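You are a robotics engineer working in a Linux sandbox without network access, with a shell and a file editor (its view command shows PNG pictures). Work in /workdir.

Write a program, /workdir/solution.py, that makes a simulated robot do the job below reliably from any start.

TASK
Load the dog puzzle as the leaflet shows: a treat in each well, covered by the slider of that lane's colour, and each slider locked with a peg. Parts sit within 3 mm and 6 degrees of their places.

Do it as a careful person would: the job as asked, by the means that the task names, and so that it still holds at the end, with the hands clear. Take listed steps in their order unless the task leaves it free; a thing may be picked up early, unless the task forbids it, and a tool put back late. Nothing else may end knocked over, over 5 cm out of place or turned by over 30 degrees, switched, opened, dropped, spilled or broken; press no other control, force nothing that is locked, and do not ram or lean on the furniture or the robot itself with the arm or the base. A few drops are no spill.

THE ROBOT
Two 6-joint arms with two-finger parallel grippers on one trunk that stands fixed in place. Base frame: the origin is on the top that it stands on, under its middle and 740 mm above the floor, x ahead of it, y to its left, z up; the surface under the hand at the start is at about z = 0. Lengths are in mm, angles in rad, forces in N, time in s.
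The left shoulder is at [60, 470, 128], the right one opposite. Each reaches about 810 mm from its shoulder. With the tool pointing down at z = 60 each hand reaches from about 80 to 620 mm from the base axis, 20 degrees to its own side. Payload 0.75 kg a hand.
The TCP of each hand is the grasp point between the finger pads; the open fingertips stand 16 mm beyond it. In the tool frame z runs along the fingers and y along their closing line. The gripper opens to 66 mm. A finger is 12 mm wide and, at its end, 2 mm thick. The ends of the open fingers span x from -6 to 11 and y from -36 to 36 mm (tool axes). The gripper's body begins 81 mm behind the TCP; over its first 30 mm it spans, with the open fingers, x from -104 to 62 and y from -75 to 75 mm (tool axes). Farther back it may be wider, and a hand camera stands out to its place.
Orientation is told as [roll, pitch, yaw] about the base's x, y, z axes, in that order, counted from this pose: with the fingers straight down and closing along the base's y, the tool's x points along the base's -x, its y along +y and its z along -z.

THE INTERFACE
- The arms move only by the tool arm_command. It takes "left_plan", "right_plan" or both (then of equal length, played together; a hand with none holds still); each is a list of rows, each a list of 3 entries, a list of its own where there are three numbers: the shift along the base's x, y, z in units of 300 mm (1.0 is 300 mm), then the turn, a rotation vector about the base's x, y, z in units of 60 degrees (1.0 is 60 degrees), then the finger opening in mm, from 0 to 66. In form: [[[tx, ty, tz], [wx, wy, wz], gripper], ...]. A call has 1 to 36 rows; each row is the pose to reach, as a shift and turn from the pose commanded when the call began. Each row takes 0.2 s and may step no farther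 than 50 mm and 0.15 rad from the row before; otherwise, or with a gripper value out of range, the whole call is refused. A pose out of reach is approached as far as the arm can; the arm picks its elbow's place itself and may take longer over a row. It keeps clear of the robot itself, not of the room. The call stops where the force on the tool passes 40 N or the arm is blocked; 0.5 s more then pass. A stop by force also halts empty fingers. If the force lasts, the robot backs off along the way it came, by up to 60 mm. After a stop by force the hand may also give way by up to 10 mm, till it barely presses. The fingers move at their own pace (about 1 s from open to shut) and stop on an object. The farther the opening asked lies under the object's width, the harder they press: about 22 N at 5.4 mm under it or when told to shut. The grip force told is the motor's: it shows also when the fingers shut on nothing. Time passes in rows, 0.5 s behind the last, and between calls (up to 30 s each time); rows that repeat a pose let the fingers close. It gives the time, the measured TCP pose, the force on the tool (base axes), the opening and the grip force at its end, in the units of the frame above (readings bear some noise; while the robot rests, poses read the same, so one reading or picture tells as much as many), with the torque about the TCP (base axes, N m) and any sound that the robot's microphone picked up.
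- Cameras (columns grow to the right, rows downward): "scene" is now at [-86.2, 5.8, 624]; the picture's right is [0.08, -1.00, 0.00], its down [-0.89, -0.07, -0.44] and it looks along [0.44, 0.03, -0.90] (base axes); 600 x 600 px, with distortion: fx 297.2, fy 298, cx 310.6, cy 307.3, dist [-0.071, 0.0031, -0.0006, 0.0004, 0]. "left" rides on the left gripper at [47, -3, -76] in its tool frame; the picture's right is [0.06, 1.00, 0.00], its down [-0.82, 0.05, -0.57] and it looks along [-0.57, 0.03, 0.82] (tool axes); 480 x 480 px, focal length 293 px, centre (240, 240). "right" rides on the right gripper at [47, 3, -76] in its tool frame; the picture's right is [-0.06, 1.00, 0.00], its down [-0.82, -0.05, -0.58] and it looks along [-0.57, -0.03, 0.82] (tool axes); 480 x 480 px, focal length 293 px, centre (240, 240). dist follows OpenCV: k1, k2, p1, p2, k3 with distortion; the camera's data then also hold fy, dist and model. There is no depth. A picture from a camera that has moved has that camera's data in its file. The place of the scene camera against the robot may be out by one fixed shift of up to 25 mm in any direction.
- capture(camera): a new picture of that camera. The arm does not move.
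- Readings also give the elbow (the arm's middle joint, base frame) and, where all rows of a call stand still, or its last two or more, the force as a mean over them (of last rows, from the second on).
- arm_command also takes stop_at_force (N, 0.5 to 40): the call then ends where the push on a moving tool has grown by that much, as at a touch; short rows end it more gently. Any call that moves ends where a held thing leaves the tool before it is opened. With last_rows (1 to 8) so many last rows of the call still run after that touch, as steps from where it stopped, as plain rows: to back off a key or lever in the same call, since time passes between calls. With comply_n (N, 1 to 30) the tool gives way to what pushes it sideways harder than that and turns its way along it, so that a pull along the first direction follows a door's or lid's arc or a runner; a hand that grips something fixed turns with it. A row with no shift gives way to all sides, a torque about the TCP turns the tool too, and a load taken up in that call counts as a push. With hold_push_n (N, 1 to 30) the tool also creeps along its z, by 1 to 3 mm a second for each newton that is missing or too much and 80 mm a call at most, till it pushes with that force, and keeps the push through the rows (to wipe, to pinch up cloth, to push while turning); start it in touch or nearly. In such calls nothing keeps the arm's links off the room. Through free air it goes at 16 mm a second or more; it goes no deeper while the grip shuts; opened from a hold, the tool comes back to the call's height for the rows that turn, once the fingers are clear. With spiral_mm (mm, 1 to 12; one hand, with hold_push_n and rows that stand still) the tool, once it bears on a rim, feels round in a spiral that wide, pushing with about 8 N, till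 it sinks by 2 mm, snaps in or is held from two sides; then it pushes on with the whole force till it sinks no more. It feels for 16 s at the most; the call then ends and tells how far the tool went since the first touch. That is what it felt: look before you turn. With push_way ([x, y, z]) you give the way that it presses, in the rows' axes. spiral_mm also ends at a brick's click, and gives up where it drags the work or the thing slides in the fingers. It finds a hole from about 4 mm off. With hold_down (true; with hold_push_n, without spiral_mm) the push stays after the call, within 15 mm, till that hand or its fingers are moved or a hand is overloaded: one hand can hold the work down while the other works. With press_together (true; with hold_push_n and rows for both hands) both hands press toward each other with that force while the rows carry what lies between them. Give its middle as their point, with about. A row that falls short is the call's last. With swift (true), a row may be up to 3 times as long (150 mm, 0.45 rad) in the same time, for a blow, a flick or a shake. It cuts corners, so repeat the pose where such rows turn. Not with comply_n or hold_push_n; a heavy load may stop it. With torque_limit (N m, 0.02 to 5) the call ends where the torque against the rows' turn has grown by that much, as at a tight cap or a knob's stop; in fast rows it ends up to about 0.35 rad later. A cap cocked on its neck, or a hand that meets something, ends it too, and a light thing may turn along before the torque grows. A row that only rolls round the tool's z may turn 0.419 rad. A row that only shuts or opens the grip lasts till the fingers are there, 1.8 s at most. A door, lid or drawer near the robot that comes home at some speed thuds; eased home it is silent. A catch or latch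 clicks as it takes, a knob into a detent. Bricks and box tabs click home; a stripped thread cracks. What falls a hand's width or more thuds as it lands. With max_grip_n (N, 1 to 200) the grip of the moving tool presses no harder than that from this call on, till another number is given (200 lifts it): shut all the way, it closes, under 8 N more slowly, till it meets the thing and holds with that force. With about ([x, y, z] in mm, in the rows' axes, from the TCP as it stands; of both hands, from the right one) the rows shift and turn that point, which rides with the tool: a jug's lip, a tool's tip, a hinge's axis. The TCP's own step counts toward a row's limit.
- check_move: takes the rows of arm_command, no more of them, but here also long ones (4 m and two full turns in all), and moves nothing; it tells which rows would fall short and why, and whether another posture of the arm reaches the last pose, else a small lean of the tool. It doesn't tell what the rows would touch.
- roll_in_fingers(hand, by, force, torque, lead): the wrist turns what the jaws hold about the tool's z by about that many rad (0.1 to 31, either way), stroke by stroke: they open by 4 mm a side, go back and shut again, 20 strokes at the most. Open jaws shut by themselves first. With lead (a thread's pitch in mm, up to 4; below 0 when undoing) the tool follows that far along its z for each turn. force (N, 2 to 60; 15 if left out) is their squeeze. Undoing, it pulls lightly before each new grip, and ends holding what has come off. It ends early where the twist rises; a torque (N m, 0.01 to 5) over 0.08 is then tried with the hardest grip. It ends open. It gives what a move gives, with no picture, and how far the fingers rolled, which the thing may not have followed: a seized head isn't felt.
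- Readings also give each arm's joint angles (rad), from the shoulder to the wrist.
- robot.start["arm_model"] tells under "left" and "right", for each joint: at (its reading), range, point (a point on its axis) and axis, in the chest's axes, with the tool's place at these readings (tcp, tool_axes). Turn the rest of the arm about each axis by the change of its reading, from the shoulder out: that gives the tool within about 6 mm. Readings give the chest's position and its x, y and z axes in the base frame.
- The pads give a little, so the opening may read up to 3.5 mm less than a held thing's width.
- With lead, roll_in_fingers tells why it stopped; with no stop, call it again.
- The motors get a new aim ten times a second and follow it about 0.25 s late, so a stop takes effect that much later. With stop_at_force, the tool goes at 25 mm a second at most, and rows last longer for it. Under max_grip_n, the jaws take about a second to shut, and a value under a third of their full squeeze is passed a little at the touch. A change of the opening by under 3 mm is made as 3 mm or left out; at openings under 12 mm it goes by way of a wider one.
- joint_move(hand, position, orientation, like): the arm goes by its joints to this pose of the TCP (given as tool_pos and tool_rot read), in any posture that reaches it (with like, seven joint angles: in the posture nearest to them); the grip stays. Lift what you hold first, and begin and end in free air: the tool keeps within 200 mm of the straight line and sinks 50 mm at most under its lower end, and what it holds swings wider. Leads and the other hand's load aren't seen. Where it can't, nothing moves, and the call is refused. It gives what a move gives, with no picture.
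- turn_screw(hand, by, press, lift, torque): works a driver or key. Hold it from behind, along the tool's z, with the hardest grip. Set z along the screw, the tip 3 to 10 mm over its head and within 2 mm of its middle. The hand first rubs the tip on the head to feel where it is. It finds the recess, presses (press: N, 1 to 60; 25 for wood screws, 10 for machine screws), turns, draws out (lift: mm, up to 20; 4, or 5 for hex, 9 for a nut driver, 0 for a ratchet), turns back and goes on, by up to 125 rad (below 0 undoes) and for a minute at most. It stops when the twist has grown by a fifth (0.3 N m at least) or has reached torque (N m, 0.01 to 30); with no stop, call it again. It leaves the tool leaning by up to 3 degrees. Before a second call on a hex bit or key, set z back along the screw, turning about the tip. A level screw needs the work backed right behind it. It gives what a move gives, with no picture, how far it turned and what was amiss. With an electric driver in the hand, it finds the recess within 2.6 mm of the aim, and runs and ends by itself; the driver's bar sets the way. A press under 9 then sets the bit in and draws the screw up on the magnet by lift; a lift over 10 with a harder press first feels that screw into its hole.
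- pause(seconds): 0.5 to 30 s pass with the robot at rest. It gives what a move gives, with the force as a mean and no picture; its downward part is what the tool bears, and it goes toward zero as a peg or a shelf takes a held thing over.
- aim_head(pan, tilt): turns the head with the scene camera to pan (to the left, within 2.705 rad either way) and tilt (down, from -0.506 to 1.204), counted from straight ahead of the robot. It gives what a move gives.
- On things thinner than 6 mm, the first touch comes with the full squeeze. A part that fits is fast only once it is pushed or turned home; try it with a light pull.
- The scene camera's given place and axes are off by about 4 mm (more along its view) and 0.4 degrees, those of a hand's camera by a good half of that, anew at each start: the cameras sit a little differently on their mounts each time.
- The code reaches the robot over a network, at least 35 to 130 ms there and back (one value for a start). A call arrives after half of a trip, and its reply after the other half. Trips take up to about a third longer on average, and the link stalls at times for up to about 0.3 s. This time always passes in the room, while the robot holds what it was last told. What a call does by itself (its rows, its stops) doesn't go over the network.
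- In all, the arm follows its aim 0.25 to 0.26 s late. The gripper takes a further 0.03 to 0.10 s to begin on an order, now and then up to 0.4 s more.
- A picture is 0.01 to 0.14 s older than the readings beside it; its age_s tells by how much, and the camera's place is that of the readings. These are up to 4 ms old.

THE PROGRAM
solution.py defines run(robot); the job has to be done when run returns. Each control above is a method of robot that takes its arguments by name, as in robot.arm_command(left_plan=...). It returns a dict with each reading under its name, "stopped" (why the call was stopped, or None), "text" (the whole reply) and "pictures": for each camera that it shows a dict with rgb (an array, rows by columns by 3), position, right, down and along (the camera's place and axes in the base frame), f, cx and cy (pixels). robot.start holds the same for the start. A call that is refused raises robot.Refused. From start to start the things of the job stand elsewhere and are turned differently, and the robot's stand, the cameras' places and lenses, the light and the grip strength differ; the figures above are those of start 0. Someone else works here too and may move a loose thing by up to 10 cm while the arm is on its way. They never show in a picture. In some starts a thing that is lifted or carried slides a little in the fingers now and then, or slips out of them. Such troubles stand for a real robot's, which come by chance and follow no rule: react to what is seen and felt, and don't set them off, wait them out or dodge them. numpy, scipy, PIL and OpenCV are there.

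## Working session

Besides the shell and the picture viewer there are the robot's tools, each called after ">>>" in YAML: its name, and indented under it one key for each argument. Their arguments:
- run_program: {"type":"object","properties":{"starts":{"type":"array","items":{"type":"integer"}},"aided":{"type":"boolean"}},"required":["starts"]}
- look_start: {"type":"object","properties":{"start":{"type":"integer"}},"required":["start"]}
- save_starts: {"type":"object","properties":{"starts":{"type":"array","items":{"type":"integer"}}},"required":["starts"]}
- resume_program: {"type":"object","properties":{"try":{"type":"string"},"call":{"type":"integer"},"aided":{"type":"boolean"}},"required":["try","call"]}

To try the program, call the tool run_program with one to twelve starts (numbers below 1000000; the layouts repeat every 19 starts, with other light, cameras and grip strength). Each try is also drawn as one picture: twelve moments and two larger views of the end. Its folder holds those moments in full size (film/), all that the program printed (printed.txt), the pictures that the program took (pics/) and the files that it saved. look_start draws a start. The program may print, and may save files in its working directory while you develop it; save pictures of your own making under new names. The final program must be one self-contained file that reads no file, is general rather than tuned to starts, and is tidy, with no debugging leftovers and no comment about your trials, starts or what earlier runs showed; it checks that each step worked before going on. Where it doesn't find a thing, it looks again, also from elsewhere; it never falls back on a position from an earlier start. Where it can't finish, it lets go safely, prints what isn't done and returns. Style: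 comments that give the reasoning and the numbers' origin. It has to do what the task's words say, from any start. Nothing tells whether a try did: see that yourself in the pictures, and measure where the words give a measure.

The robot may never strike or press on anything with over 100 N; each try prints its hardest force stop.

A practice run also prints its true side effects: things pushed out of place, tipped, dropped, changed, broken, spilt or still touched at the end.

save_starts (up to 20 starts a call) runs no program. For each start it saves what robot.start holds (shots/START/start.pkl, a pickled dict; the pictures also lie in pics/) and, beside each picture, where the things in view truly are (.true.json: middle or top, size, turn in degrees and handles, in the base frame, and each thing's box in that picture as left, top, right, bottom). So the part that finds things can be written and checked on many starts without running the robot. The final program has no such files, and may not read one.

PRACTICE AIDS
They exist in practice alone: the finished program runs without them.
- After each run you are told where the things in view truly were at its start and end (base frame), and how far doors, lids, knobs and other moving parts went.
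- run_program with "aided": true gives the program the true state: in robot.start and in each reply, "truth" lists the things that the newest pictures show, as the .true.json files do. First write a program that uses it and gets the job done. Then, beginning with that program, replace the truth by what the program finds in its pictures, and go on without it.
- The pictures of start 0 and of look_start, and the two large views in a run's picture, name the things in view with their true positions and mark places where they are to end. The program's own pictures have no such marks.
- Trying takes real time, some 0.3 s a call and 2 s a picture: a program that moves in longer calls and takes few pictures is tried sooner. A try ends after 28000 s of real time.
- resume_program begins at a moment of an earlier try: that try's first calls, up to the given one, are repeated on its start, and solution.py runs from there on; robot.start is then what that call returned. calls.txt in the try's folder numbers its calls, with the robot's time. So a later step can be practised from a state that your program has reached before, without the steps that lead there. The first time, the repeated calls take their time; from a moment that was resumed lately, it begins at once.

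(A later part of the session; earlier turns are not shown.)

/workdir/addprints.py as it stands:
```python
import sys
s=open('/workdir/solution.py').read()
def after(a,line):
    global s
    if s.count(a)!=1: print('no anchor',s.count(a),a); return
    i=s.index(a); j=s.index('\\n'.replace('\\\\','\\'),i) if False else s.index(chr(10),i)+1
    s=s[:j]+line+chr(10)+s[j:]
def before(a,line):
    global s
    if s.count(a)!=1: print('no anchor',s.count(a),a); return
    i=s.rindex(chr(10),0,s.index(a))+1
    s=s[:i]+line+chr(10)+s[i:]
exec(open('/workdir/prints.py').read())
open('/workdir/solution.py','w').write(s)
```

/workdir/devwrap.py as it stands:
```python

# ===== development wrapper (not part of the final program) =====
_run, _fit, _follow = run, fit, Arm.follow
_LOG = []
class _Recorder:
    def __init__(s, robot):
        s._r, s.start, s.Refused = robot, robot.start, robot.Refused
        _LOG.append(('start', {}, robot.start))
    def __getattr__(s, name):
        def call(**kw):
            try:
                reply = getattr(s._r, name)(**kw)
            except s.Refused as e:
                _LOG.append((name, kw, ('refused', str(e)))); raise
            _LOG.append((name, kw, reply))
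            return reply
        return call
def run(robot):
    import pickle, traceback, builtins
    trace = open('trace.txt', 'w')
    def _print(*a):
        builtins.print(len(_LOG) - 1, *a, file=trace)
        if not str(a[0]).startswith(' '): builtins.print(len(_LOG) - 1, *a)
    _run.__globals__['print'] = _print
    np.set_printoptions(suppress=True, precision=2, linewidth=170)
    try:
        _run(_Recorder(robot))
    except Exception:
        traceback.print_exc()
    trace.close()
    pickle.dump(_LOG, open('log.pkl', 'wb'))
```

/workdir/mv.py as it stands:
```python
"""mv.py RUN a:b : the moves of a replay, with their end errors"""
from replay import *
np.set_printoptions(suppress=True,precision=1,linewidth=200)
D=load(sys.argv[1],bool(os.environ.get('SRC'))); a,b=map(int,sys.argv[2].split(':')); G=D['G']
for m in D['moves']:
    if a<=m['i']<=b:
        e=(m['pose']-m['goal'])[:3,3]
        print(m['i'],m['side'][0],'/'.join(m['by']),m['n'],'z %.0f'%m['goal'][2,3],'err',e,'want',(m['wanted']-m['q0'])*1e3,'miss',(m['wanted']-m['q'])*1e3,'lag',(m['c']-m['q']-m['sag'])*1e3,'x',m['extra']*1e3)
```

```bash
cd /workdir; ls; ls -d *028* */*028* 2>/dev/null | head -20; cat build.sh
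```

```text
__pycache__
addprints.py
an1.pkl
an1.py
an2.py
an3.py
an4.py
an5.py
an6.py
ba.pkl
ba1.py
ba2.py
ba3.py
bcol.py
bstat.py
btest.py
btest2.py
btest3.py
build.sh
cache
chk.py
cmdchk.py
cr.py
cr2.py
cr3.py
cr4.py
cr5.py
ct.py
ct2.py
ct3.py
devlib.py
devwrap.py
ds.py
e1.py
e2.py
e3.py
e4.py
e5.py
ed.py
endchk.py
exp_release.py
faults.py
final_026.py
heldstat.py
lagst.py
marg.py
marg2.py
mc.py
mc.txt
mc2.py
mc2.txt
mcol.py
mdbg.py
mkfault.sh
mont.py
moves010.pkl
mstat.py
mtest.py
mtest.txt
mtest_a.txt
mv.py
pick_pics.py
pics
plot.py
prints.py
push.py
reach.py
replay.py
runs
score.py
shares.py
shares2.py
shots
slid.py
solution.py
src
src_013
src_026
src_dbg
st1.py
start0
t1.py
t10.py
t11.py
t12.py
t13.py
t14.py
t15.py
t16.py
t17.py
t2.py
t3.py
t4.py
t5.py
t6.py
t7.py
t8.py
t9.py
tcol.py
tr.py
tst.py
tst2.py
tst3.py
tvar.py
tvar2.py
tvar3.py
v
vdev.py
w1.py
w2.py
w3.py
w4.py
w5.py
x1.py
yw.py
z1.py
z2.py
z3.py
z4.py
zcol.py
runs/028_start412004
runs/028_start412010
runs/028_start523001
runs/028_start523002
runs/028_start523003
runs/028_start523004
runs/028_start523005
runs/028_start523006
runs/028_start523007
runs/028_start523008
runs/028_start523009
runs/028_start523010
#!/bin/sh
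cd /workdir
cat src/*.py > solution.py
[ "$1" = final ] || { python3 addprints.py; cat devwrap.py >> solution.py; }
python3 -c "import ast;ast.parse(open('solution.py').read())" && wc -l solution.py
```

```bash
cd /workdir; ls runs/028_start523003; cat runs/028_start523003/printed.txt | head -120; sed -n 110,200p runs/028_start523003/calls.txt
```

```text
calls.txt
film
film.png
log.pkl
pics
printed.txt
solution.py
trace.txt
130 The treat for the yellow lane seems 5.9 mm and 0 degrees off its place (shadows in the well blur this); the fingers cannot reach it down there.
466 The puzzle is loaded.
110 156.4 s arm_command
111 157.2 s arm_command
112 158.0 s arm_command
113 158.8 s arm_command
114 160.0 s arm_command
115 160.9 s arm_command
116 162.1 s arm_command
117 162.9 s arm_command
118 163.7 s arm_command
119 164.5 s arm_command
120 165.3 s arm_command
121 166.1 s arm_command
122 166.8 s arm_command
123 167.6 s arm_command
124 168.4 s arm_command
125 169.2 s arm_command
126 170.0 s arm_command
127 171.1 s arm_command
128 172.7 s arm_command
129 173.8 s pause
130 173.9 s capture
131 175.1 s arm_command
132 178.1 s arm_command
133 178.2 s capture
134 180.5 s arm_command
135 181.3 s arm_command
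136 182.4 s pause
137 182.4 s capture
138 184.0 s arm_command
139 185.0 s arm_command
140 185.8 s arm_command
141 186.9 s pause
142 187.0 s capture
143 188.4 s arm_command
144 189.1 s arm_command
145 189.9 s arm_command
146 191.0 s pause
147 191.1 s capture
148 191.9 s arm_command
149 194.5 s arm_command
150 196.2 s arm_command
151 197.3 s pause
152 197.4 s capture
153 198.6 s arm_command
154 201.4 s arm_command
155 202.2 s arm_command
156 203.2 s pause
157 203.3 s capture
158 204.5 s arm_command
159 205.3 s arm_command
160 206.4 s pause
161 206.5 s capture
162 207.3 s arm_command
163 208.1 s arm_command
164 209.5 s arm_command
165 210.7 s arm_command
166 212.0 s arm_command
167 212.8 s arm_command
168 213.6 s arm_command
169 214.4 s arm_command
170 215.6 s arm_command
171 217.2 s arm_command
172 218.2 s pause
173 218.3 s capture
174 219.5 s arm_command
175 222.7 s arm_command
176 222.8 s capture
177 226.5 s arm_command
178 227.5 s pause
179 227.6 s capture
180 228.8 s arm_command
181 229.8 s arm_command
182 230.9 s pause
183 231.0 s capture
184 232.2 s arm_command
185 233.3 s pause
186 233.3 s capture
187 234.2 s arm_command
188 235.7 s arm_command
189 237.5 s arm_command
190 238.6 s pause
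191 238.7 s capture
192 239.7 s arm_command
193 242.4 s arm_command
194 243.2 s arm_command
195 244.3 s pause
196 244.4 s capture
197 245.6 s arm_command
198 246.4 s arm_command
199 247.5 s pause
200 247.5 s capture
```

```bash
cd /workdir; cat src/g_job.py
```

```text
# --------------------------------------------------------------------------
# The job
# --------------------------------------------------------------------------
TRAVEL_Z = 95.0         # for the lowest point of hand and load: the pegs stand 84 high
AWKWARD = 2.2           # a plan that costs more is weighed against a hand-over
ATTEMPTS = 6            # for each part; a hand-over takes two
NEAR_ENOUGH = (2.5, deg(5))                 # the task's 3 mm and 6 degrees, less the error of measuring
HEAD_AIMS = ((0.0, 1.1), (0.45, 1.0), (-0.45, 1.0))         # pan and tilt; the first shows the whole work place
CALIBRATION_VIEWS = ((0, 260), (0.9, 220), (-0.9, 220), (0, 190))   # roll, and distance from the board
LOOKOUTS = ((380, 110), (130, 130), (380, 380))             # x and |y| for the hands' search; none near a shoulder
UNDER_LIPS = LIP_Y - np.sqrt(DISC_R ** 2 - LIP_GAP ** 2)     # y from which on the lips hold a slider down


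class Load:
    """A part in a hand: where it was taken from, and its pose in the tool frame."""

    def __init__(self, arm, part, source, held):
        self.arm, self.part, self.source, self.held = arm, part, source, held


class Job:
    def __init__(self, robot):
        self.robot = robot
        self.arms = [Arm(robot, side) for side in ("left", "right")]
        self.head_aim = None
        self.spins = itertools.cycle((0.0, 0.35, -0.35))    # a repeated calibration looks from other sides
        self.scene_shift = np.zeros(3)      # true place of the scene camera less the told one
        self.board = self.leaflet = self.block = None
        self.empty = None                   # a view of the empty board, and the board's pose in it
        self.loaded = []                    # the parts that are in their places
        self.astray = set()                 # kinds of which a part was let go or lost, and not seen in its place
        self.resting = None                 # where the part in work was last put down
        self.load = None

    # ---- looking

    def survey(self, head_aim=HEAD_AIMS[0]):
        """A picture from the head, with the arms out of the way; brings the big things up to date."""
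        for arm in self.arms:
            arm.park()
        if head_aim != self.head_aim:
            self.robot.aim_head(pan=head_aim[0], tilt=head_aim[1])
            self.head_aim = head_aim
        picture = self.robot.capture(camera="scene")["pictures"]["scene"]
        view = View(picture, frame(self.scene_shift) @ camera_pose(picture))
        for board in spot_board(view):      # the hands measure it better, unless it has been moved
            if self.board is None or np.abs(at(board, BOARD_MARKS) - at(self.board, BOARD_MARKS)).max() > 6:
                self.board = board
        self.leaflet = next(iter(spot_leaflet(view)), self.leaflet)
        self.block = next(iter(spot_block(self.table_part(view, with_block=True))), self.block)
        return view

    def table_part(self, view, with_block=False):
        """The view without the big things, whose colours could pass for a part's."""
        view = copy.copy(view)
        for body, pose in ((BOARD_BODY, self.board), (LEAFLET_BODY, self.leaflet),
                           (BLOCK_BODY, None if with_block else self.block)):
            if pose is not None:
                view.blocked = view.blocked | view.covered([body], pose, 2)
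        return view

    def look_from(self, arm, point, roll, distance):
        """A picture from the hand, with this point a little off its middle, clear of the fingers."""
        goal = arm.hanging(point, roll)
        goal[:3, 3] = point - goal[:3, :3] @ at(arm.mount, (0, -0.1 * distance, distance))
        arm.travel(arm.leant_into_reach(goal, point), 130)
        return arm.look()

    def other_views(self):
        """For what the usual view misses: the head turned aside, then the hands, which see behind things."""
        for head_aim in HEAD_AIMS[1:]:
            yield self.survey(head_aim)
        for arm, (x, y) in itertools.product(self.arms, LOOKOUTS):
            self.make_way_for(arm)
            yield self.look_from(arm, np.array([x, np.copysign(y, arm.shoulder[1]), 0]), 0, 330)

    def make_way_for(self, arm):
        for other in set(self.arms) - {arm}:
            other.park()

    def calibrate(self):
        """Find the board, and from four views of it with each hand, that arm's errors."""
        self.board = None
        for head_aim in HEAD_AIMS:
            if self.board is None:
                self.survey(head_aim)
        if self.board is None:
            raise Setback("the board is not in sight")
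        seen_from_head, sightings = self.board, []
        board = upright(*seen_from_head[:2, 3], 0, yaw_of(seen_from_head))
        spin = next(self.spins)
        for arm in self.arms:
            arm.zero_errors, views = np.zeros(6), []
            for roll, distance in CALIBRATION_VIEWS:
                view = self.look_from(arm, np.r_[board[:2, 3], FLOOR_Z], roll + spin, distance)
                sightings.append((arm, arm.joints, inverse(view.pose) @ sight_board_roughly(view, board)))
                views.append(view)
                if len(views) == len(CALIBRATION_VIEWS):
                    arm.mount = measure_mount(arm, views)
                errors, board, misfit = solve_zero_errors(self.arms, sightings, seen_from_head)
                for each in self.arms:
                    each.zero_errors = errors[each]
            arm.park()
            if misfit > 0.8:                # twice the most that the error of measuring leaves
                raise Setback("the views of the board disagree")
        view = self.survey(self.head_aim)
        if self.board is not seen_from_head:
            raise Setback("the board has been moved")
        self.board, self.empty = board, (view, seen_from_head)
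        self.scene_shift = (board - seen_from_head)[:3, 3]

    def sight_board(self, view, others, search):
        """The board as this view shows it, so that what is measured in the same view relates to it exactly."""
        mask = np.zeros_like(view.blocked)
        for part, pose in [(part, self.board @ part.stations[-1]) for part in self.loaded] + others:
            mask |= view.covered(part.shape.bodies, pose, 3)
        eye = at(inverse(self.board), view.pose[:3, 3])
        board, share = fit(view, BOARD, self.board, (4, 4, 1, 0.005, 0.005, 0.02), search, mask=mask,
                           pivot=(*eye[:2], FLOOR_Z))
        if share < 0.45:
            raise Setback("the board is not where it was")
        self.board = upright(*board[:2, 3], 0, yaw_of(board))
        return board

    def ground(self, pose):
        """Height of the board's top under a pose; 0 beside the board."""
        return float(BOARD.height(at(inverse(self.board), pose[:3, 3])))

    def under_lips(self, pose):
        """Whether a slider at this pose would take the board along if it were lifted."""
        return self.ground(pose) and at(inverse(self.board), pose[:3, 3])[1] > UNDER_LIPS + 2

    def sight_part(self, view, part, guess, search, spins=(0,)):
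        """The exact pose of a part that stands near the guess, and the share of its outline that shows."""
        shape, slack, sunk_to = part.shape, np.array(part.slack), 0.0
        if isinstance(part, Peg):
            sunk_to = 0.0 if self.ground(guess) else BLOCK_H + 2
        elif isinstance(part, Treat) and self.ground(guess):
            shape, guess = TREAT_ON_WOOD, raised(guess, max(self.ground(guess), FLOOR_Z) - guess[2, 3])
        elif self.ground(guess):            # a slider there may lie tipped on a rail
            slack = slack + (0, 0, 3, 0.08, 0.08, 0)
        return max((fit(view, Seated(shape, self.board, sunk_to), guess @ spin, slack, search, pivot=part.grip_point)
                    for spin in turns(spins)), key=lambda found: found[1])

    def sight_load(self, view):
        """Measure the held part anew.  A slide is believed only on good evidence, as shadows have edges too."""
        load, arm, part = self.load, self.load.arm, self.load.part
        if not part.fills(arm.opening):
            raise Setback(f"the {part.kind} is no longer between the fingers")
        view = view.unblocked() if isinstance(part, Peg) else view      # the fingers hide nothing of a peg
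        for freedom, search, least in ((0.3, 0, 0.6), (1.0, 14, 0.75), (4.0, 30, 0.75)):
            pose, share = fit(view, part.held_shape, arm.pose @ load.held, freedom * np.array(part.slip), search,
                              arm.pose[:3, :3], pivot=part.grip_point)
            if share > least:
                load.held = inverse(arm.pose) @ pose
                return

    def sight_seated(self, arm, part):
        """The pose (board frame) of a part at or near its place; None if there is none."""
        view = arm.look()
        under_hand = upright(*at(arm.pose, part.pad)[:2], part.stations[-1][2, 3])
        board = self.sight_board(view, [(part, under_hand)], 12)
        best, margin = None, 0.0
        for stray, least in part.strays:
            pose, share = fit(view, Seated(part.seated_shape, board), board @ part.stations[-1] @ stray, part.play,
                              8, board[:3, :3], pivot=part.grip_point)
            if share - least > margin:
                best, margin = pose, share - least
        if best is None:
            return None
        return inverse(self.sight_board(view, [(part, best)], 0)) @ best

    # ---- fetching

    def free_holes(self, but=None):
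        taken = [part.lane for part in self.loaded if isinstance(part, Peg)] + [but]
        return [self.board @ Peg(lane).stations[0] for lane in LANES if lane not in taken]

    def spot(self, part, view):
        """Rough poses at which the view may show a loose part of this kind, the likeliest first."""
        if isinstance(part, Peg):           # in their stand the pegs' heads lie across it
            slots = [self.block @ upright(x, 0, BLOCK_PEG_Z, np.pi / 2) for x in BLOCK_SLOTS if self.block is not None]
            return spot_pegs(view, slots + self.free_holes())[:2]
        if isinstance(part, Slider):
            return spot_sliders(self.table_part(view), part.lane, 0.0) + [
                pose for pose in spot_sliders(view, part.lane, FLOOR_Z)
                if self.ground(pose) and not self.under_lips(pose)]
        return spot_treats(self.table_part(view))

    def guesses(self, part, view):
        if self.resting is not None:
            yield self.resting
        yield from self.spot(part, view)
        if isinstance(part, Treat):         # on the wood, a treat shows only as a change
            yield from spot_on_board(view, self.board, *self.empty)[:3]
        for view in self.other_views():
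            yield from self.spot(part, view)

    def hover(self, part, pose, options):
        """Bring the hand that reaches it best over a part at this pose.  Gives its plan."""
        plan = plan_carry(self.arms, part, pose, options, [pose], options, self.leaflet)
        if plan.arm is not None:
            self.make_way_for(plan.arm)
            plan.arm.order = part.gape
            over = pose @ plan.pick_turn @ plan.hold
            plan.arm.travel(raised(over, max(TRAVEL_Z + FINGERTIP - over[2, 3], 45)), TRAVEL_Z + FINGERTIP)
        return plan

    def locate(self, part, view):
        """The exact pose of a loose part, measured from above; a guess counts only if that bears it out."""
        misses = []
        for guess in self.guesses(part, view):
            if all(gap(guess, miss) > 8 for miss in misses):
                arm = self.hover(part, guess, part.pick_turns).arm
                if arm is not None:
                    spins = (0, 30, 60) if isinstance(part, Treat) else (0,)
                    pose, share = self.sight_part(arm.look(), part, guess, 26, spins)
                    # The board's own edges and shadows can fake two thirds of a treat's outline.
                    if share > (0.75 if isinstance(part, Treat) and self.ground(pose) else 0.6):
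                        return pose
                misses.append(guess)
        raise Missing(f"no {part.kind} stands upright within sight and reach")

    def resting_place(self, part, view):
        """A place that both arms reach, for one to leave the part there for the other."""
        if isinstance(part, Peg):
            places = self.free_holes(but=part.lane)
        else:
            places = [upright(x, y, 0) for x, y in bare_places(view, DISC_R + 20) if np.hypot(x, y) > 150]
        return min(places, default=None,
                   key=lambda place: max(np.linalg.norm(place[:3, 3] - arm.shoulder) for arm in self.arms))

    def plan(self, part, source, rest):
        """The part's next leg: to its place if that can be done well, else to the resting place, which is given too."""
        stations = [self.board @ station for station in part.stations]
        direct = plan_carry(self.arms, part, source, part.pick_turns, stations, part.put_turns, self.leaflet)
        if direct.cost > AWKWARD and rest is not None and gap(source, rest) > 30:
            first = plan_carry(self.arms, part, source, part.pick_turns, [rest], part.pick_turns, self.leaflet)
            second = plan_carry(self.arms, part, rest, part.pick_turns, stations, part.put_turns, self.leaflet)
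            if first.cost + second.cost + 1 < direct.cost:
                return first, rest
        if direct.arm is None:
            raise Setback(f"no arm can bring the {part.kind} to its place")
        return direct, None

    def pick(self, part, source, plan):
        """Grip the part and lift it clear."""
        arm, hold, source = plan.arm, plan.hold, source @ plan.pick_turn
        self.make_way_for(arm)
        arm.order = part.gape
        arm.travel(raised(source @ hold, HOVER), TRAVEL_Z + FINGERTIP)
        for least in (0.3, 0.0):            # the second look is with the fingers round it, often in their shadow
            pose, share = self.sight_part(arm.look(), part, source, 8)
            if share < least:
                raise Setback(f"the {part.kind} is no longer there")
            source = pose if share > 0.7 else source
            arm.settle(source @ hold, 1.0, step=12)
        arm.grip(0, part.force)
        if not part.fills(arm.opening):
            raise Setback(f"the fingers closed to {arm.opening} mm on the {part.kind}")
        held = inverse(arm.pose) @ source
        if not isinstance(part, Slider):    # the fingers have turned it square to themselves
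            axes = held[:3, :3]
            side = np.argmax(np.abs(axes[1]))
            twist = rot(np.cross(axes[:, side] * np.sign(axes[1, side]), (0, 1, 0)))
            held = frame(at(held, part.grip_point), twist @ axes) @ frame(-np.array(part.grip_point))
        held[1, 3] -= at(held, part.grip_point)[1]          # and centred it
        self.load, self.resting = Load(arm, part, source, held), None
        arm.move(raised(arm.pose, HOVER), step=6)
        self.sight_load(arm.look())

    # ---- placing

    def aim(self, station):
        """Bring the load just over a station (board frame).  Gives the station's pose as last seen."""
        load, arm, part, board = self.load, self.load.arm, self.load.part, self.board
        for z in (TRAVEL_Z - 20, part.clear):
            goal = raised(board @ station, z - station[2, 3]) @ inverse(load.held)
            if z > part.clear:
                arm.travel(goal, TRAVEL_Z + load.held[2, 3])
            else:
                arm.settle(goal, 1.0, load.held[:3, 3], step=12)
            view = arm.look()
            self.sight_load(view)
            board = self.sight_board(view, [(part, arm.pose @ load.held)], 16 if z > part.clear else 4)
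        return board @ station

    def lower(self, seat, drop):
        """Let the load down from this high over its seat; True if it went in rather than bearing on a rim.

        The force readings drown in friction, but the soft arm shows a touch by staying
        behind its goal.  In free air it stays up to 4 mm behind; short steps keep the push light.
        """
        arm, held = self.load.arm, self.load.held
        arm.settle(raised(seat, drop) @ inverse(held), 0.7, held[:3, 3], step=6)
        for height in np.linspace(drop, 0, int(np.ceil(drop / 7)) + 1)[1:]:
            goal = raised(seat, height) @ inverse(held)
            arm.move(goal, step=2)
            if arm.pose[2, 3] - goal[2, 3] > 3:
                arm.move(goal, step=2)      # mere friction gives way to a second order
            if arm.pose[2, 3] - goal[2, 3] > 4.5:
                return False
        return True

    def place(self, station):
        """Set the load into a station (board frame), and give that pose.  A miss is tried again a little aside."""
        for x, y in ((0, 0), (0, 0), (1.3, 0), (-1.3, 0), (0, 1.3), (0, -1.3)):
            seat = self.aim(frame((x, y, 0)) @ station)
            if self.lower(seat, self.load.part.clear - 1.5 - station[2, 3]):
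                return seat
        raise Setback(f"the {self.load.part.kind} would not go in")

    def let_go(self, spare):
        load, self.load = self.load, None
        load.arm.grip(load.part.width + spare)

    def set_down(self, pose):
        """Leave the load standing at this pose, to be fetched again.  Let go 3 mm over it, nothing is pressed."""
        arm, part, held = self.load.arm, self.load.part, self.load.held
        if isinstance(part, Peg) and self.ground(pose):
            self.place(inverse(self.board) @ pose)
        else:
            arm.travel(raised(pose, 30) @ inverse(held), TRAVEL_Z + held[2, 3])
            self.lower(raised(pose, 3), 19)
        self.let_go(12)
        self.resting = pose
        arm.rise(HOVER + 10)

    def slide_home(self, arm, part):
        """Push the slider to its lane's end with the rear one of the open fingers that stand round its knob.

        Free of the grip, the disc lies flat and follows the lane.  It is pushed in stages, lest
        a disc that catches on a lip take the board along.
        """
        lead, expected = 2.0, np.inf        # the arm gives by about 2 mm under the push
        for _ in range(7):
            pose = self.sight_seated(arm, part)
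            if pose is None:
                raise Setback("the slider does not lie flat in its lane")
            short = (part.stations[-1] - pose)[1, 3]
            if short > expected + 6:
                raise Setback("the slider has caught in its lane")
            along, axes = self.board[:3, 1], arm.pose[:3, :3]
            across = axes[:, 1] * np.sign(axes[:, 1] @ along)
            if short < min(lead / 2, NEAR_ENOUGH[0]):       # what firm pushes leave is an error of measuring
                arm.move(frame(2 * UP - 4 * across) @ arm.pose, step=4)
                return
            stage = min(short, 28.0) if pose[1, 3] < UNDER_LIPS else short
            expected = short - stage
            lead += 1.5 * (expected == 0)
            # Held 5 mm higher than for gripping, the fingertips pass over the disc and the lips.
            knob = at(self.board @ pose, part.grip_point) + 5 * UP
            touch = frame(knob + across * (arm.opening / 2 - KNOB_R) - axes @ part.pad, axes)
            for ahead in (-1.0, stage + lead):      # lined up first, it does not drag the disc against a rail
                arm.move(frame(ahead * along) @ touch, step=6)
        raise Setback("the slider does not reach its lane's end")

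    def deliver(self, turn):
        """Put the load into its place, turned this way, and lift the hand clear."""
        load, arm, part = self.load, self.load.arm, self.load.part
        seat = self.place(part.stations[0] @ turn)
        self.astray.add(part.kind)
        if isinstance(part, Treat):         # the well does not centre it: it stays where it is let go
            arm.settle(seat @ inverse(load.held), 0.6, load.held[:3, 3], step=4)
            self.let_go(2.5)
        elif isinstance(part, Slider):      # with its low edge at the rail, the high one drops in clear of the other
            arm.move(frame((part.ASIDE + 2) * unit(seat[:3, 2] * (1, 1, 0))) @ seat @ inverse(load.held), step=2)
            self.let_go(10)
            arm.rise(2)
            self.slide_home(arm, part)
        else:
            self.let_go(12)
        arm.rise(HOVER + 10)

    # ---- the whole

    def accept(self, arm, part):
        """Look from above whether the part is in its place; if it is only near, note it as resting there."""
        pose = self.sight_seated(arm, part)
        if pose is None:
            return False
        distance, angle = part.error(pose)
        if isinstance(part, Slider):        # the rails hold it to 1.2 mm, closer than can be measured across them
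            distance = abs((part.stations[-1] - pose)[1, 3])
        if distance > NEAR_ENOUGH[0] or angle > NEAR_ENOUGH[1]:
            if not isinstance(part, Treat):
                self.resting = self.board @ pose
                return False
            print(f"The {part.name} seems {distance:.1f} mm and {np.degrees(angle):.0f} degrees off its place "
                  "(shadows in the well blur this); the fingers cannot reach it down there.")
        self.loaded.append(part)
        return True

    def inspect(self, part):
        """Whether the part is in its place after all, or for a slider, can be pushed there."""
        home = self.board @ part.stations[-1]
        plan = self.hover(part, home, part.push_turns if isinstance(part, Slider) else part.pick_turns)
        if plan.arm is None:
            raise Setback(f"no arm reaches the place of the {part.kind}")
        self.resting, resting = None, self.resting
        if self.accept(plan.arm, part):
            return True
        if isinstance(part, Slider) and self.resting is not None and self.under_lips(self.resting):
            around, self.resting = raised(self.resting, 5) @ plan.pick_turn @ plan.hold, None
            plan.arm.order = part.width + 10
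            plan.arm.travel(around, TRAVEL_Z + FINGERTIP)
            self.slide_home(plan.arm, part)
            plan.arm.rise(HOVER + 10)
            return self.accept(plan.arm, part)
        self.resting = resting if self.resting is None else self.resting
        return False

    def work_on(self, part):
        """Take the part one leg on its way: to its place, or to where the other arm can take over."""
        view = self.survey()
        if part.kind in self.astray and self.inspect(part):
            return
        source = self.locate(part, view)
        plan, rest = self.plan(part, source, self.resting_place(part, view))
        self.pick(part, source, plan)
        if rest is not None:
            self.set_down(rest @ plan.put_turn)
            return
        astray = set(self.astray)
        self.deliver(plan.put_turn)
        if not self.accept(plan.arm, part):
            raise Setback(f"the {part.kind} is not in its place")
        self.astray = astray

    def empty_hands(self):
        """After a setback: a load goes back to where it was taken from, and anything else is let go."""
        for _ in range(2):
            with contextlib.suppress(Setback):
                if self.load is not None:
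                    self.load.arm.grip(0, self.load.part.force)     # fingers that have lost it now shut
                    if self.load.part.fills(self.load.arm.opening):
                        self.set_down(self.load.source)
        if self.load is not None:
            self.astray.add(self.load.part.kind)
            self.load = None
        for arm in self.arms:
            if arm.order == 0:
                with contextlib.suppress(Setback):
                    arm.grip(min(arm.opening + 8, OPEN))

    def persist(self, name, step, done):
        """Repeat a step till it is done.  A thing that two whole searches have missed is given up."""
        searches = 0
        for _ in range(ATTEMPTS):
            if done() or searches == 2:
                break
            try:
                step()
            except Setback as setback:
                print(f"{name}: {setback}")
                searches += isinstance(setback, Missing)
                self.empty_hands()
        return done()

    def fill(self, part):
        self.resting = None
        self.persist(part.name, lambda: self.work_on(part), lambda: part in self.loaded)

    def run(self):
        lanes = {lane: [kind(lane) for kind in (Treat, Slider, Peg)] for lane in LANES}
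        if self.persist("calibration", self.calibrate, lambda: self.empty is not None):
            # The lane farthest from the left arm comes first, which keeps a near hole free for a hand-over.
            order = sorted(LANES, key=lambda lane: at(self.board, (LANES[lane], 0, 0))[1])
            for step, lane in itertools.product(range(3), order):
                if all(part in self.loaded for part in lanes[lane][:step]):
                    self.fill(lanes[lane][step])
            # A peg that still stands in its hole also bears out that its slider is home.
            self.astray.add(Peg.kind)
            for part in [part for part in self.loaded if isinstance(part, Peg)][:-1]:
                self.loaded.remove(part)
                self.fill(part)
        for arm in self.arms:
            with contextlib.suppress(Setback):
                arm.park()
        undone = [part.name for parts in lanes.values() for part in parts if part not in self.loaded]
        print("Not in place: " + ", ".join(undone) if undone else "The puzzle is loaded.")


def run(robot):
    Job(robot).run()
```

```bash
cd /workdir; cat runs/028_start523004/printed.txt; grep -n "capture" runs/028_start523004/calls.txt | sed -n 30,60p | tr '\n' ';'; echo; sed -n 1,60p runs/028_start523003/trace.txt | cut -c1-200; printf 'def run(robot):\n    robot.capture(camera="scene")\n' > solution.py
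```

```text
132 The treat for the yellow lane seems 1.1 mm and 5 degrees off its place (shadows in the well blur this); the fingers cannot reach it down there.
181 The treat for the red lane seems 3.0 mm and 3 degrees off its place (shadows in the well blur this); the fingers cannot reach it down there.
419 peg for the yellow lane: the peg is not in its place
490 The puzzle is loaded.
147:147 201.1 s capture;152:152 207.6 s capture;158:158 216.0 s capture;162:162 219.2 s capture;181:181 237.5 s capture;185:185 243.1 s capture;188:188 247.9 s capture;192:192 251.6 s capture;196:196 255.1 s capture;201:201 260.5 s capture;206:206 267.1 s capture;209:209 269.4 s capture;217:217 277.3 s capture;221:221 281.6 s capture;225:225 286.0 s capture;229:229 290.1 s capture;232:232 294.4 s capture;236:236 299.7 s capture;240:240 303.2 s capture;244:244 306.6 s capture;253:253 315.4 s capture;258:258 321.2 s capture;262:262 324.5 s capture;272:272 334.0 s capture;276:276 338.0 s capture;280:280 342.3 s capture;284:284 346.3 s capture;287:287 350.8 s capture;291:291 355.5 s capture;295:295 359.1 s capture;298:298 361.7 s capture;
22  calibration left misfit 0.15 [-0.07  0.12  0.19  2.08  0.08 -5.7 ] [ 47.36  -2.44 -77.15]
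41  calibration right misfit 0.20 [ 0.43  0.36 -0.42 -1.21 -0.18 -3.6 ] [ 42.92   1.43 -71.85]
46    close treat share 0.90 [282. 312.   4.] [281.1  310.56   3.89]
46  treat for the blue lane left cost 0.1 [281.1  310.56   3.89] rest None
59    held treat 1.00 0.30 [-0.08  0.01  0.12] [-0.   -0.25  0.  ]
64    held treat 0.81 0.30 [ 0.01  0.   -0.19] [-0.    0.68  0.  ]
68    held treat 1.00 0.30 [0.08 0.02 0.12] [-0.   -0.13  0.  ]
71    lower treat short 0.8 tip [ 0.21  0.2  12.69]
72    lower treat short 0.5 tip [ 0.71 -0.19  6.48]
73    lower treat short 0.5 tip [0.21 0.01 0.48]
78    check treat in the blue lane share 0.23 [-0.24 -0.02 -0.1 ] [0.   0.01 3.24]
84    close treat share 0.82 [276. 372.   4.] [278.54 370.59   3.96]
84  treat for the yellow lane left cost 0.2 [278.54 370.59   3.96] rest None
96    held treat 0.97 0.30 [-0.18 -0.01  0.12] [ 0.   -0.26 -0.  ]
101    held treat 0.46 0.30 [ 0.8  -0.02  0.16] [ 0.    0.14 -0.  ]
101    held treat 0.54 1.00 [ 3.85 -0.25 -1.8 ] [ 0.    6.11 -0.  ]
101    held treat 0.78 4.00 [ 5.28 -1.82 -8.36] [ 0.   11.95 -0.  ]
109    held treat 0.52 0.30 [ 0.5  -0.01 -0.11] [ 0.    0.37 -0.  ]
109    held treat 0.75 1.00 [-4.24  0.12 -0.22] [-0.   -1.25  0.  ]
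109    held treat 0.81 4.00 [-3.49  0.92 -0.91] [ 0.  -6.2 -0. ]
114    lower treat short -3.2 tip [-2.12  0.39  8.66]
115    lower treat short -1.1 tip [-1.45 -0.06  4.84]
116    lower treat short 1.7 tip [-1.69 -0.7   1.74]
130    check treat in the yellow lane share 0.29 [ 5.79  1.2  -0.05] [ 0.01 -0.   -0.46]
130 The treat for the yellow lane seems 5.9 mm and 0 degrees off its place (shadows in the well blur this); the fingers cannot reach it down there.
137    close treat share 1.00 [273. 429.   4.] [275.35 430.63   3.9 ]
137  treat for the red lane left cost 0.2 [275.35 430.63   3.9 ] rest None
152    held treat 0.97 0.30 [0.26 0.01 0.16] [-0.   -0.24  0.  ]
157    held treat 0.76 0.30 [ 0.16 -0.03  0.15] [ 0.   -0.29 -0.  ]
161    held treat 1.00 0.30 [-0.08  0.   -0.1 ] [ 0.    0.37 -0.  ]
164    lower treat short -0.4 tip [ 0.51 -0.32 11.43]
165    lower treat short 0.1 tip [ 0.35 -0.15  6.03]
166    lower treat short -1.1 tip [ 0.76 -0.19 -1.07]
173    check treat in the red lane share 0.26 [ 0.34 -0.3  -0.17] [ 0.    0.02 -1.9 ]
179    close slider share 0.90 [ 183. -207.    0.] [ 183.74 -207.96    0.26]
179  slider for the blue lane right cost 0.3 [ 183.74 -207.96    0.26] rest None
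191    held slider 0.95 0.30 [ 0.07 -0.04 -0.05] [-0.01  0.07 -0.  ]
196    held slider 0.83 0.30 [-0.01  0.11 -0.01] [ 0.1  -0.23 -0.  ]
200    held slider 0.87 0.30 [ 0.3   0.07 -0.53] [ 0.28 -0.16 -0.  ]
203    lower slider short 0.6 tip [-1.64 -0.41  5.84]
204    lower slider short 0.9 tip [-0.64  0.08  0.75]
209    check slider in the blue lane share 0.26 [ -1.11 -66.58   0.85] [0.01 0.03 0.  ]
213    check slider in the blue lane share 0.36 [  1.42 -36.93   0.64] [-0.  0. -0.]
217    check slider in the blue lane share 0.62 [ 0.62 -0.33  0.25] [ 0.02  0.02 -0.  ]
221    check slider in the blue lane share 0.57 [ 1.   -0.15 -0.48] [ 0.  0. -0.]
228    close slider share 1.00 [ 420. -225.    0.] [ 418.87 -227.46    0.6 ]
228  slider for the yellow lane right cost 0.2 [ 418.87 -227.46    0.6 ] rest None
241    held slider 1.00 0.30 [ 0.4  -0.03  0.77] [ 0.05 -0.74  0.  ]
247    held slider 0.70 0.30 [-0.02 -0.04 -0.02] [-0.11  0.1   0.  ]
250    held slider 0.80 0.30 [ 0.04  0.11 -0.71] [0.43 0.13 0.  ]
254    lower slider short 0.6 tip [-1.06 -0.67  5.87]
255    lower slider short 1.4 tip [ 0.25 -0.6   1.4 ]
260    check slider in the yellow lane share 0.25 [ -0.91 -65.24   0.96] [-0.01  0.06  0.  ]
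264    check slider in the yellow lane share 0.38 [  1.42 -33.76   0.95] [ 0.02  0.   -0.  ]
268    check slider in the yellow lane share 0.53 [ 0.1  -0.06 -0.28] [-0.03 -0.02 -0.  ]
272    check slider in the yellow lane share 0.49 [ 0.62  0.04 -0.78] [-0.03 -0.   -0.  ]
279    close slider share 0.98 [ 411. -324.    0.] [ 410.61 -325.1     0.53]
279  slider for the red lane right cost 0.3 [ 410.61 -325.1     0.53] rest None
291    held slider 1.00 0.30 [-0.16 -0.14  0.31] [-0.14  0.26 -0.  ]
297    held slider 0.87 0.30 [-0.15  0.06  0.12] [ 0.01 -0.09  0.  ]
```

>>> resume_program:
  try: "028_start523003"
  call: 175

```text
start 523003: the program ran to its end; ended at 223 s after 1 calls; force stops 0; side effects: none; picture: runs/029_start523003/film.png
truly, at the start (base frame, mm): dog puzzle board middle [218.0, 27.0, 24.0], turned -29.0 degrees; liver treat middle [276.0, 428.0, 13.0], turned -102.0 degrees; red slider middle [408.0, -326.0, 17.0], turned -149.0 degrees; bone peg middle [420.0, 406.0, 41.0], turned -20.0 degrees; liver treat middle [278.0, 368.0, 13.0], turned -82.0 degrees; yellow slider middle [417.0, -228.0, 17.0], turned 131.0 degrees; bone peg middle [397.0, 345.0, 41.0], turned -20.0 degrees; liver treat middle [281.0, 308.0, 13.0], turned -62.0 degrees; blue slider middle [183.0, -210.0, 17.0], turned -66.0 degrees; bone peg middle [374.0, 284.0, 41.0], turned -20.0 degrees; peg block middle [397.0, 345.0, 11.0], turned -110.0 degrees; treat dish middle [278.0, 368.0, 5.0], turned -87.0 degrees; leaflet middle [596.0, 92.0, 133.0], turned -91.0 degrees
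truly, at the end (base frame, mm): dog puzzle board middle [218.0, 27.0, 24.0], turned -29.0 degrees; liver treat middle [168.0, 97.0, 21.0], turned -120.0 degrees; red slider middle [408.0, -326.0, 17.0], turned -149.0 degrees; bone peg middle [420.0, 406.0, 41.0], turned -20.0 degrees; liver treat middle [242.0, 57.0, 21.0], turned -120.0 degrees; yellow slider middle [417.0, -228.0, 17.0], turned 131.0 degrees; bone peg middle [397.0, 345.0, 41.0], turned -20.0 degrees; liver treat middle [304.0, 22.0, 21.0], turned -28.0 degrees; blue slider middle [183.0, -210.0, 17.0], turned -66.0 degrees; bone peg middle [374.0, 284.0, 41.0], turned -20.0 degrees; treat dish middle [278.0, 368.0, 5.0], turned -87.0 degrees; peg block middle [397.0, 345.0, 11.0], turned -110.0 degrees; potted coleus middle [650.0, -469.0, 136.0], turned -90.0 degrees
```

```bash
cd /workdir; ./build.sh final; cat replay.py; cat pick_pics.py; python3 mv.py runs/028_start523003/ 90:131 | cut -c1-220
```

```text
1506 solution.py
"""replay.py RUN : runs that try's own solution.py (or src with SRC=1) against its recorded replies and keeps every fit."""
import sys,os,glob,pickle,json,traceback,io,contextlib
import numpy as np, cv2
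import vdev
from vdev import overlay,show
class End(BaseException): pass
class Replay:
    class Refused(Exception): pass
    def __init__(s,log): s.log=log; s.start=log[0][2]; s.i=0; s.warned=False
    def __getattr__(s,name):
        def call(**kw):
            s.i+=1
            if s.i>=len(s.log) or s.log[s.i][0]!=name: raise End(f'replay ends at {s.i} ({name})')
            r=s.log[s.i][2]
            if isinstance(r,tuple): raise s.Refused(r[1])
            return r
        return call
def caller():
    f=sys._getframe(2)
    while f.f_code.co_name[0]=='<' and f.f_back: f=f.f_back
    return f.f_code.co_name
def load(run,src=False,quiet=True):
    d=glob.glob(f'/workdir/runs/{run}*')[0] if run[-1]!='/' else '/workdir/runs/'+run[:-1]
    log=pickle.load(open(d+'/log.pkl','rb'))
    code=''.join(open(f).read() for f in sorted(glob.glob('/workdir/src/*.py'))) if src else open(d+'/solution.py').read().split('# ===== development')[0]
    full=open(d+'/solution.py').read()
    if 'FAULTS = ' in full: code+='\n'+full[full.index('FAULTS = '):]
    G={}; exec(code,G); R=Replay(log); fits=[]; moves=[]; f0=G['fit']; m0=G['Arm'].follow; jobs=[]
    def fit(view,shape,guess,sigma,search=0,*a,**k):
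        p,sh=f0(view,shape,guess,sigma,search,*a,**k)
        fits.append(dict(i=R.i,view=G['copy'].copy(view),shape=shape,guess=guess,pose=p,share=sh,mask=k.get('mask'),by=caller())); return p,sh
    def follow(arm,path,*a,**k):
        rec=dict(i0=R.i,side=arm.side,q0=arm.joints,c0=arm.command,goal=path[-1],n=len(path),extra=arm.extra_lag,by=[sys._getframe(j).f_code.co_name for j in (2,3)],ze=arm.zero_errors)
        try: return m0(arm,path,*a,**k)
        finally: rec.update(i=R.i,q=arm.joints,c=arm.command,pose=arm.pose,wanted=arm.backward(path[-1])-arm.zero_errors,sag=arm.sag(arm.joints)); moves.append(rec)
    G['fit']=fit; G['Arm'].follow=follow; j0=G['Job'].__init__
    def ji(s,*a): j0(s,*a); jobs.append(s)
    G['Job'].__init__=ji
    out=io.StringIO()
    try:
        with contextlib.redirect_stdout(out if quiet else sys.stdout): G['run'](R)
    except End as e: print(e)
    except Exception as e: print('EXC',repr(e),'at',R.i) if quiet else traceback.print_exc()
    return dict(G=G,log=log,fits=fits,moves=moves,job=jobs[0],dir=d)
def pic(f,crop=None,scale=1,label=True):
    v=f['view']; c=None
    if crop:
        pts=f['shape'].outline(v,f['pose'])[0]
        c=(v.project(pts.mean(0) if len(pts) else f['pose'][:3,3]),crop)
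    im=overlay(v,[(f['shape'],f['pose'])],scale,f['mask'],flip=v.rgb.shape[0]==480,crop=c)
    cv2.putText(im,'%d %s %.2f'%(f['i'],f['by'],f['share']),(3,14),0,.5,(255,255,0),1)
    return im
if __name__=='__main__':
    if len(sys.argv)>2 and os.path.exists('/workdir/v/m.png'): os.remove('/workdir/v/m.png')
    D=load(sys.argv[1],bool(os.environ.get('SRC')))
    F=D['fits']
    if len(sys.argv)>2:
        a,b=map(int,sys.argv[2].split(':')); best={}
        for f in F:
            k=(f['i'],f['by'],type(f['shape']).__name__)
            if a<=f['i']<=b and (k not in best or f['share']>best[k]['share']): best[k]=f
        only=sys.argv[3].split(',') if len(sys.argv)>3 else None
        L=[f for f in best.values() if not only or any(o in f['by'] for o in only)][:12]
        cr=int(os.environ.get('CROP',0))
        show([pic(f,cr or None,2 if cr else 1) for f in L],min(4,len(L)),size=380)
    else:
        best={}
        for f in F: k=(f['i'],f['by']); best[k]=max(best.get(k,0),f['share'])
        print(' '.join('%d:%s:%.0f'%(i,b.split('_')[-1][:5],100*v) for (i,b),v in best.items() if i>27))
"""pick_pics.py by crop RUN:i ... : overlays of chosen fits"""
from replay import *
by,crop=sys.argv[1],int(sys.argv[2]); ims=[]; cache={}
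for a in sys.argv[3:]:
    run,i=a.split(':')
    if run not in cache: cache[run]=load(run+'/',bool(os.environ.get('SRC')))['fits']
    F=[f for f in cache[run] if f['i']==int(i) and by in f['by']]
    if F: ims.append(pic(max(F,key=lambda f:f['share']),crop or None,2 if crop else 1))
show(ims,min(3,len(ims)),size=400)Traceback (most recent call last):
  File "/workdir/mv.py", line 4, in <module>
    D=load(sys.argv[1],bool(os.environ.get('SRC'))); a,b=map(int,sys.argv[2].split(':')); G=D['G']
  File "/workdir/replay.py", line 24, in load
    log=pickle.load(open(d+'/log.pkl','rb'))
                    ~~~~^^^^^^^^^^^^^^^^^^^
FileNotFoundError: [Errno 2] No such file or directory: '/workdir/runs/runs/028_start523003/log.pkl'
```

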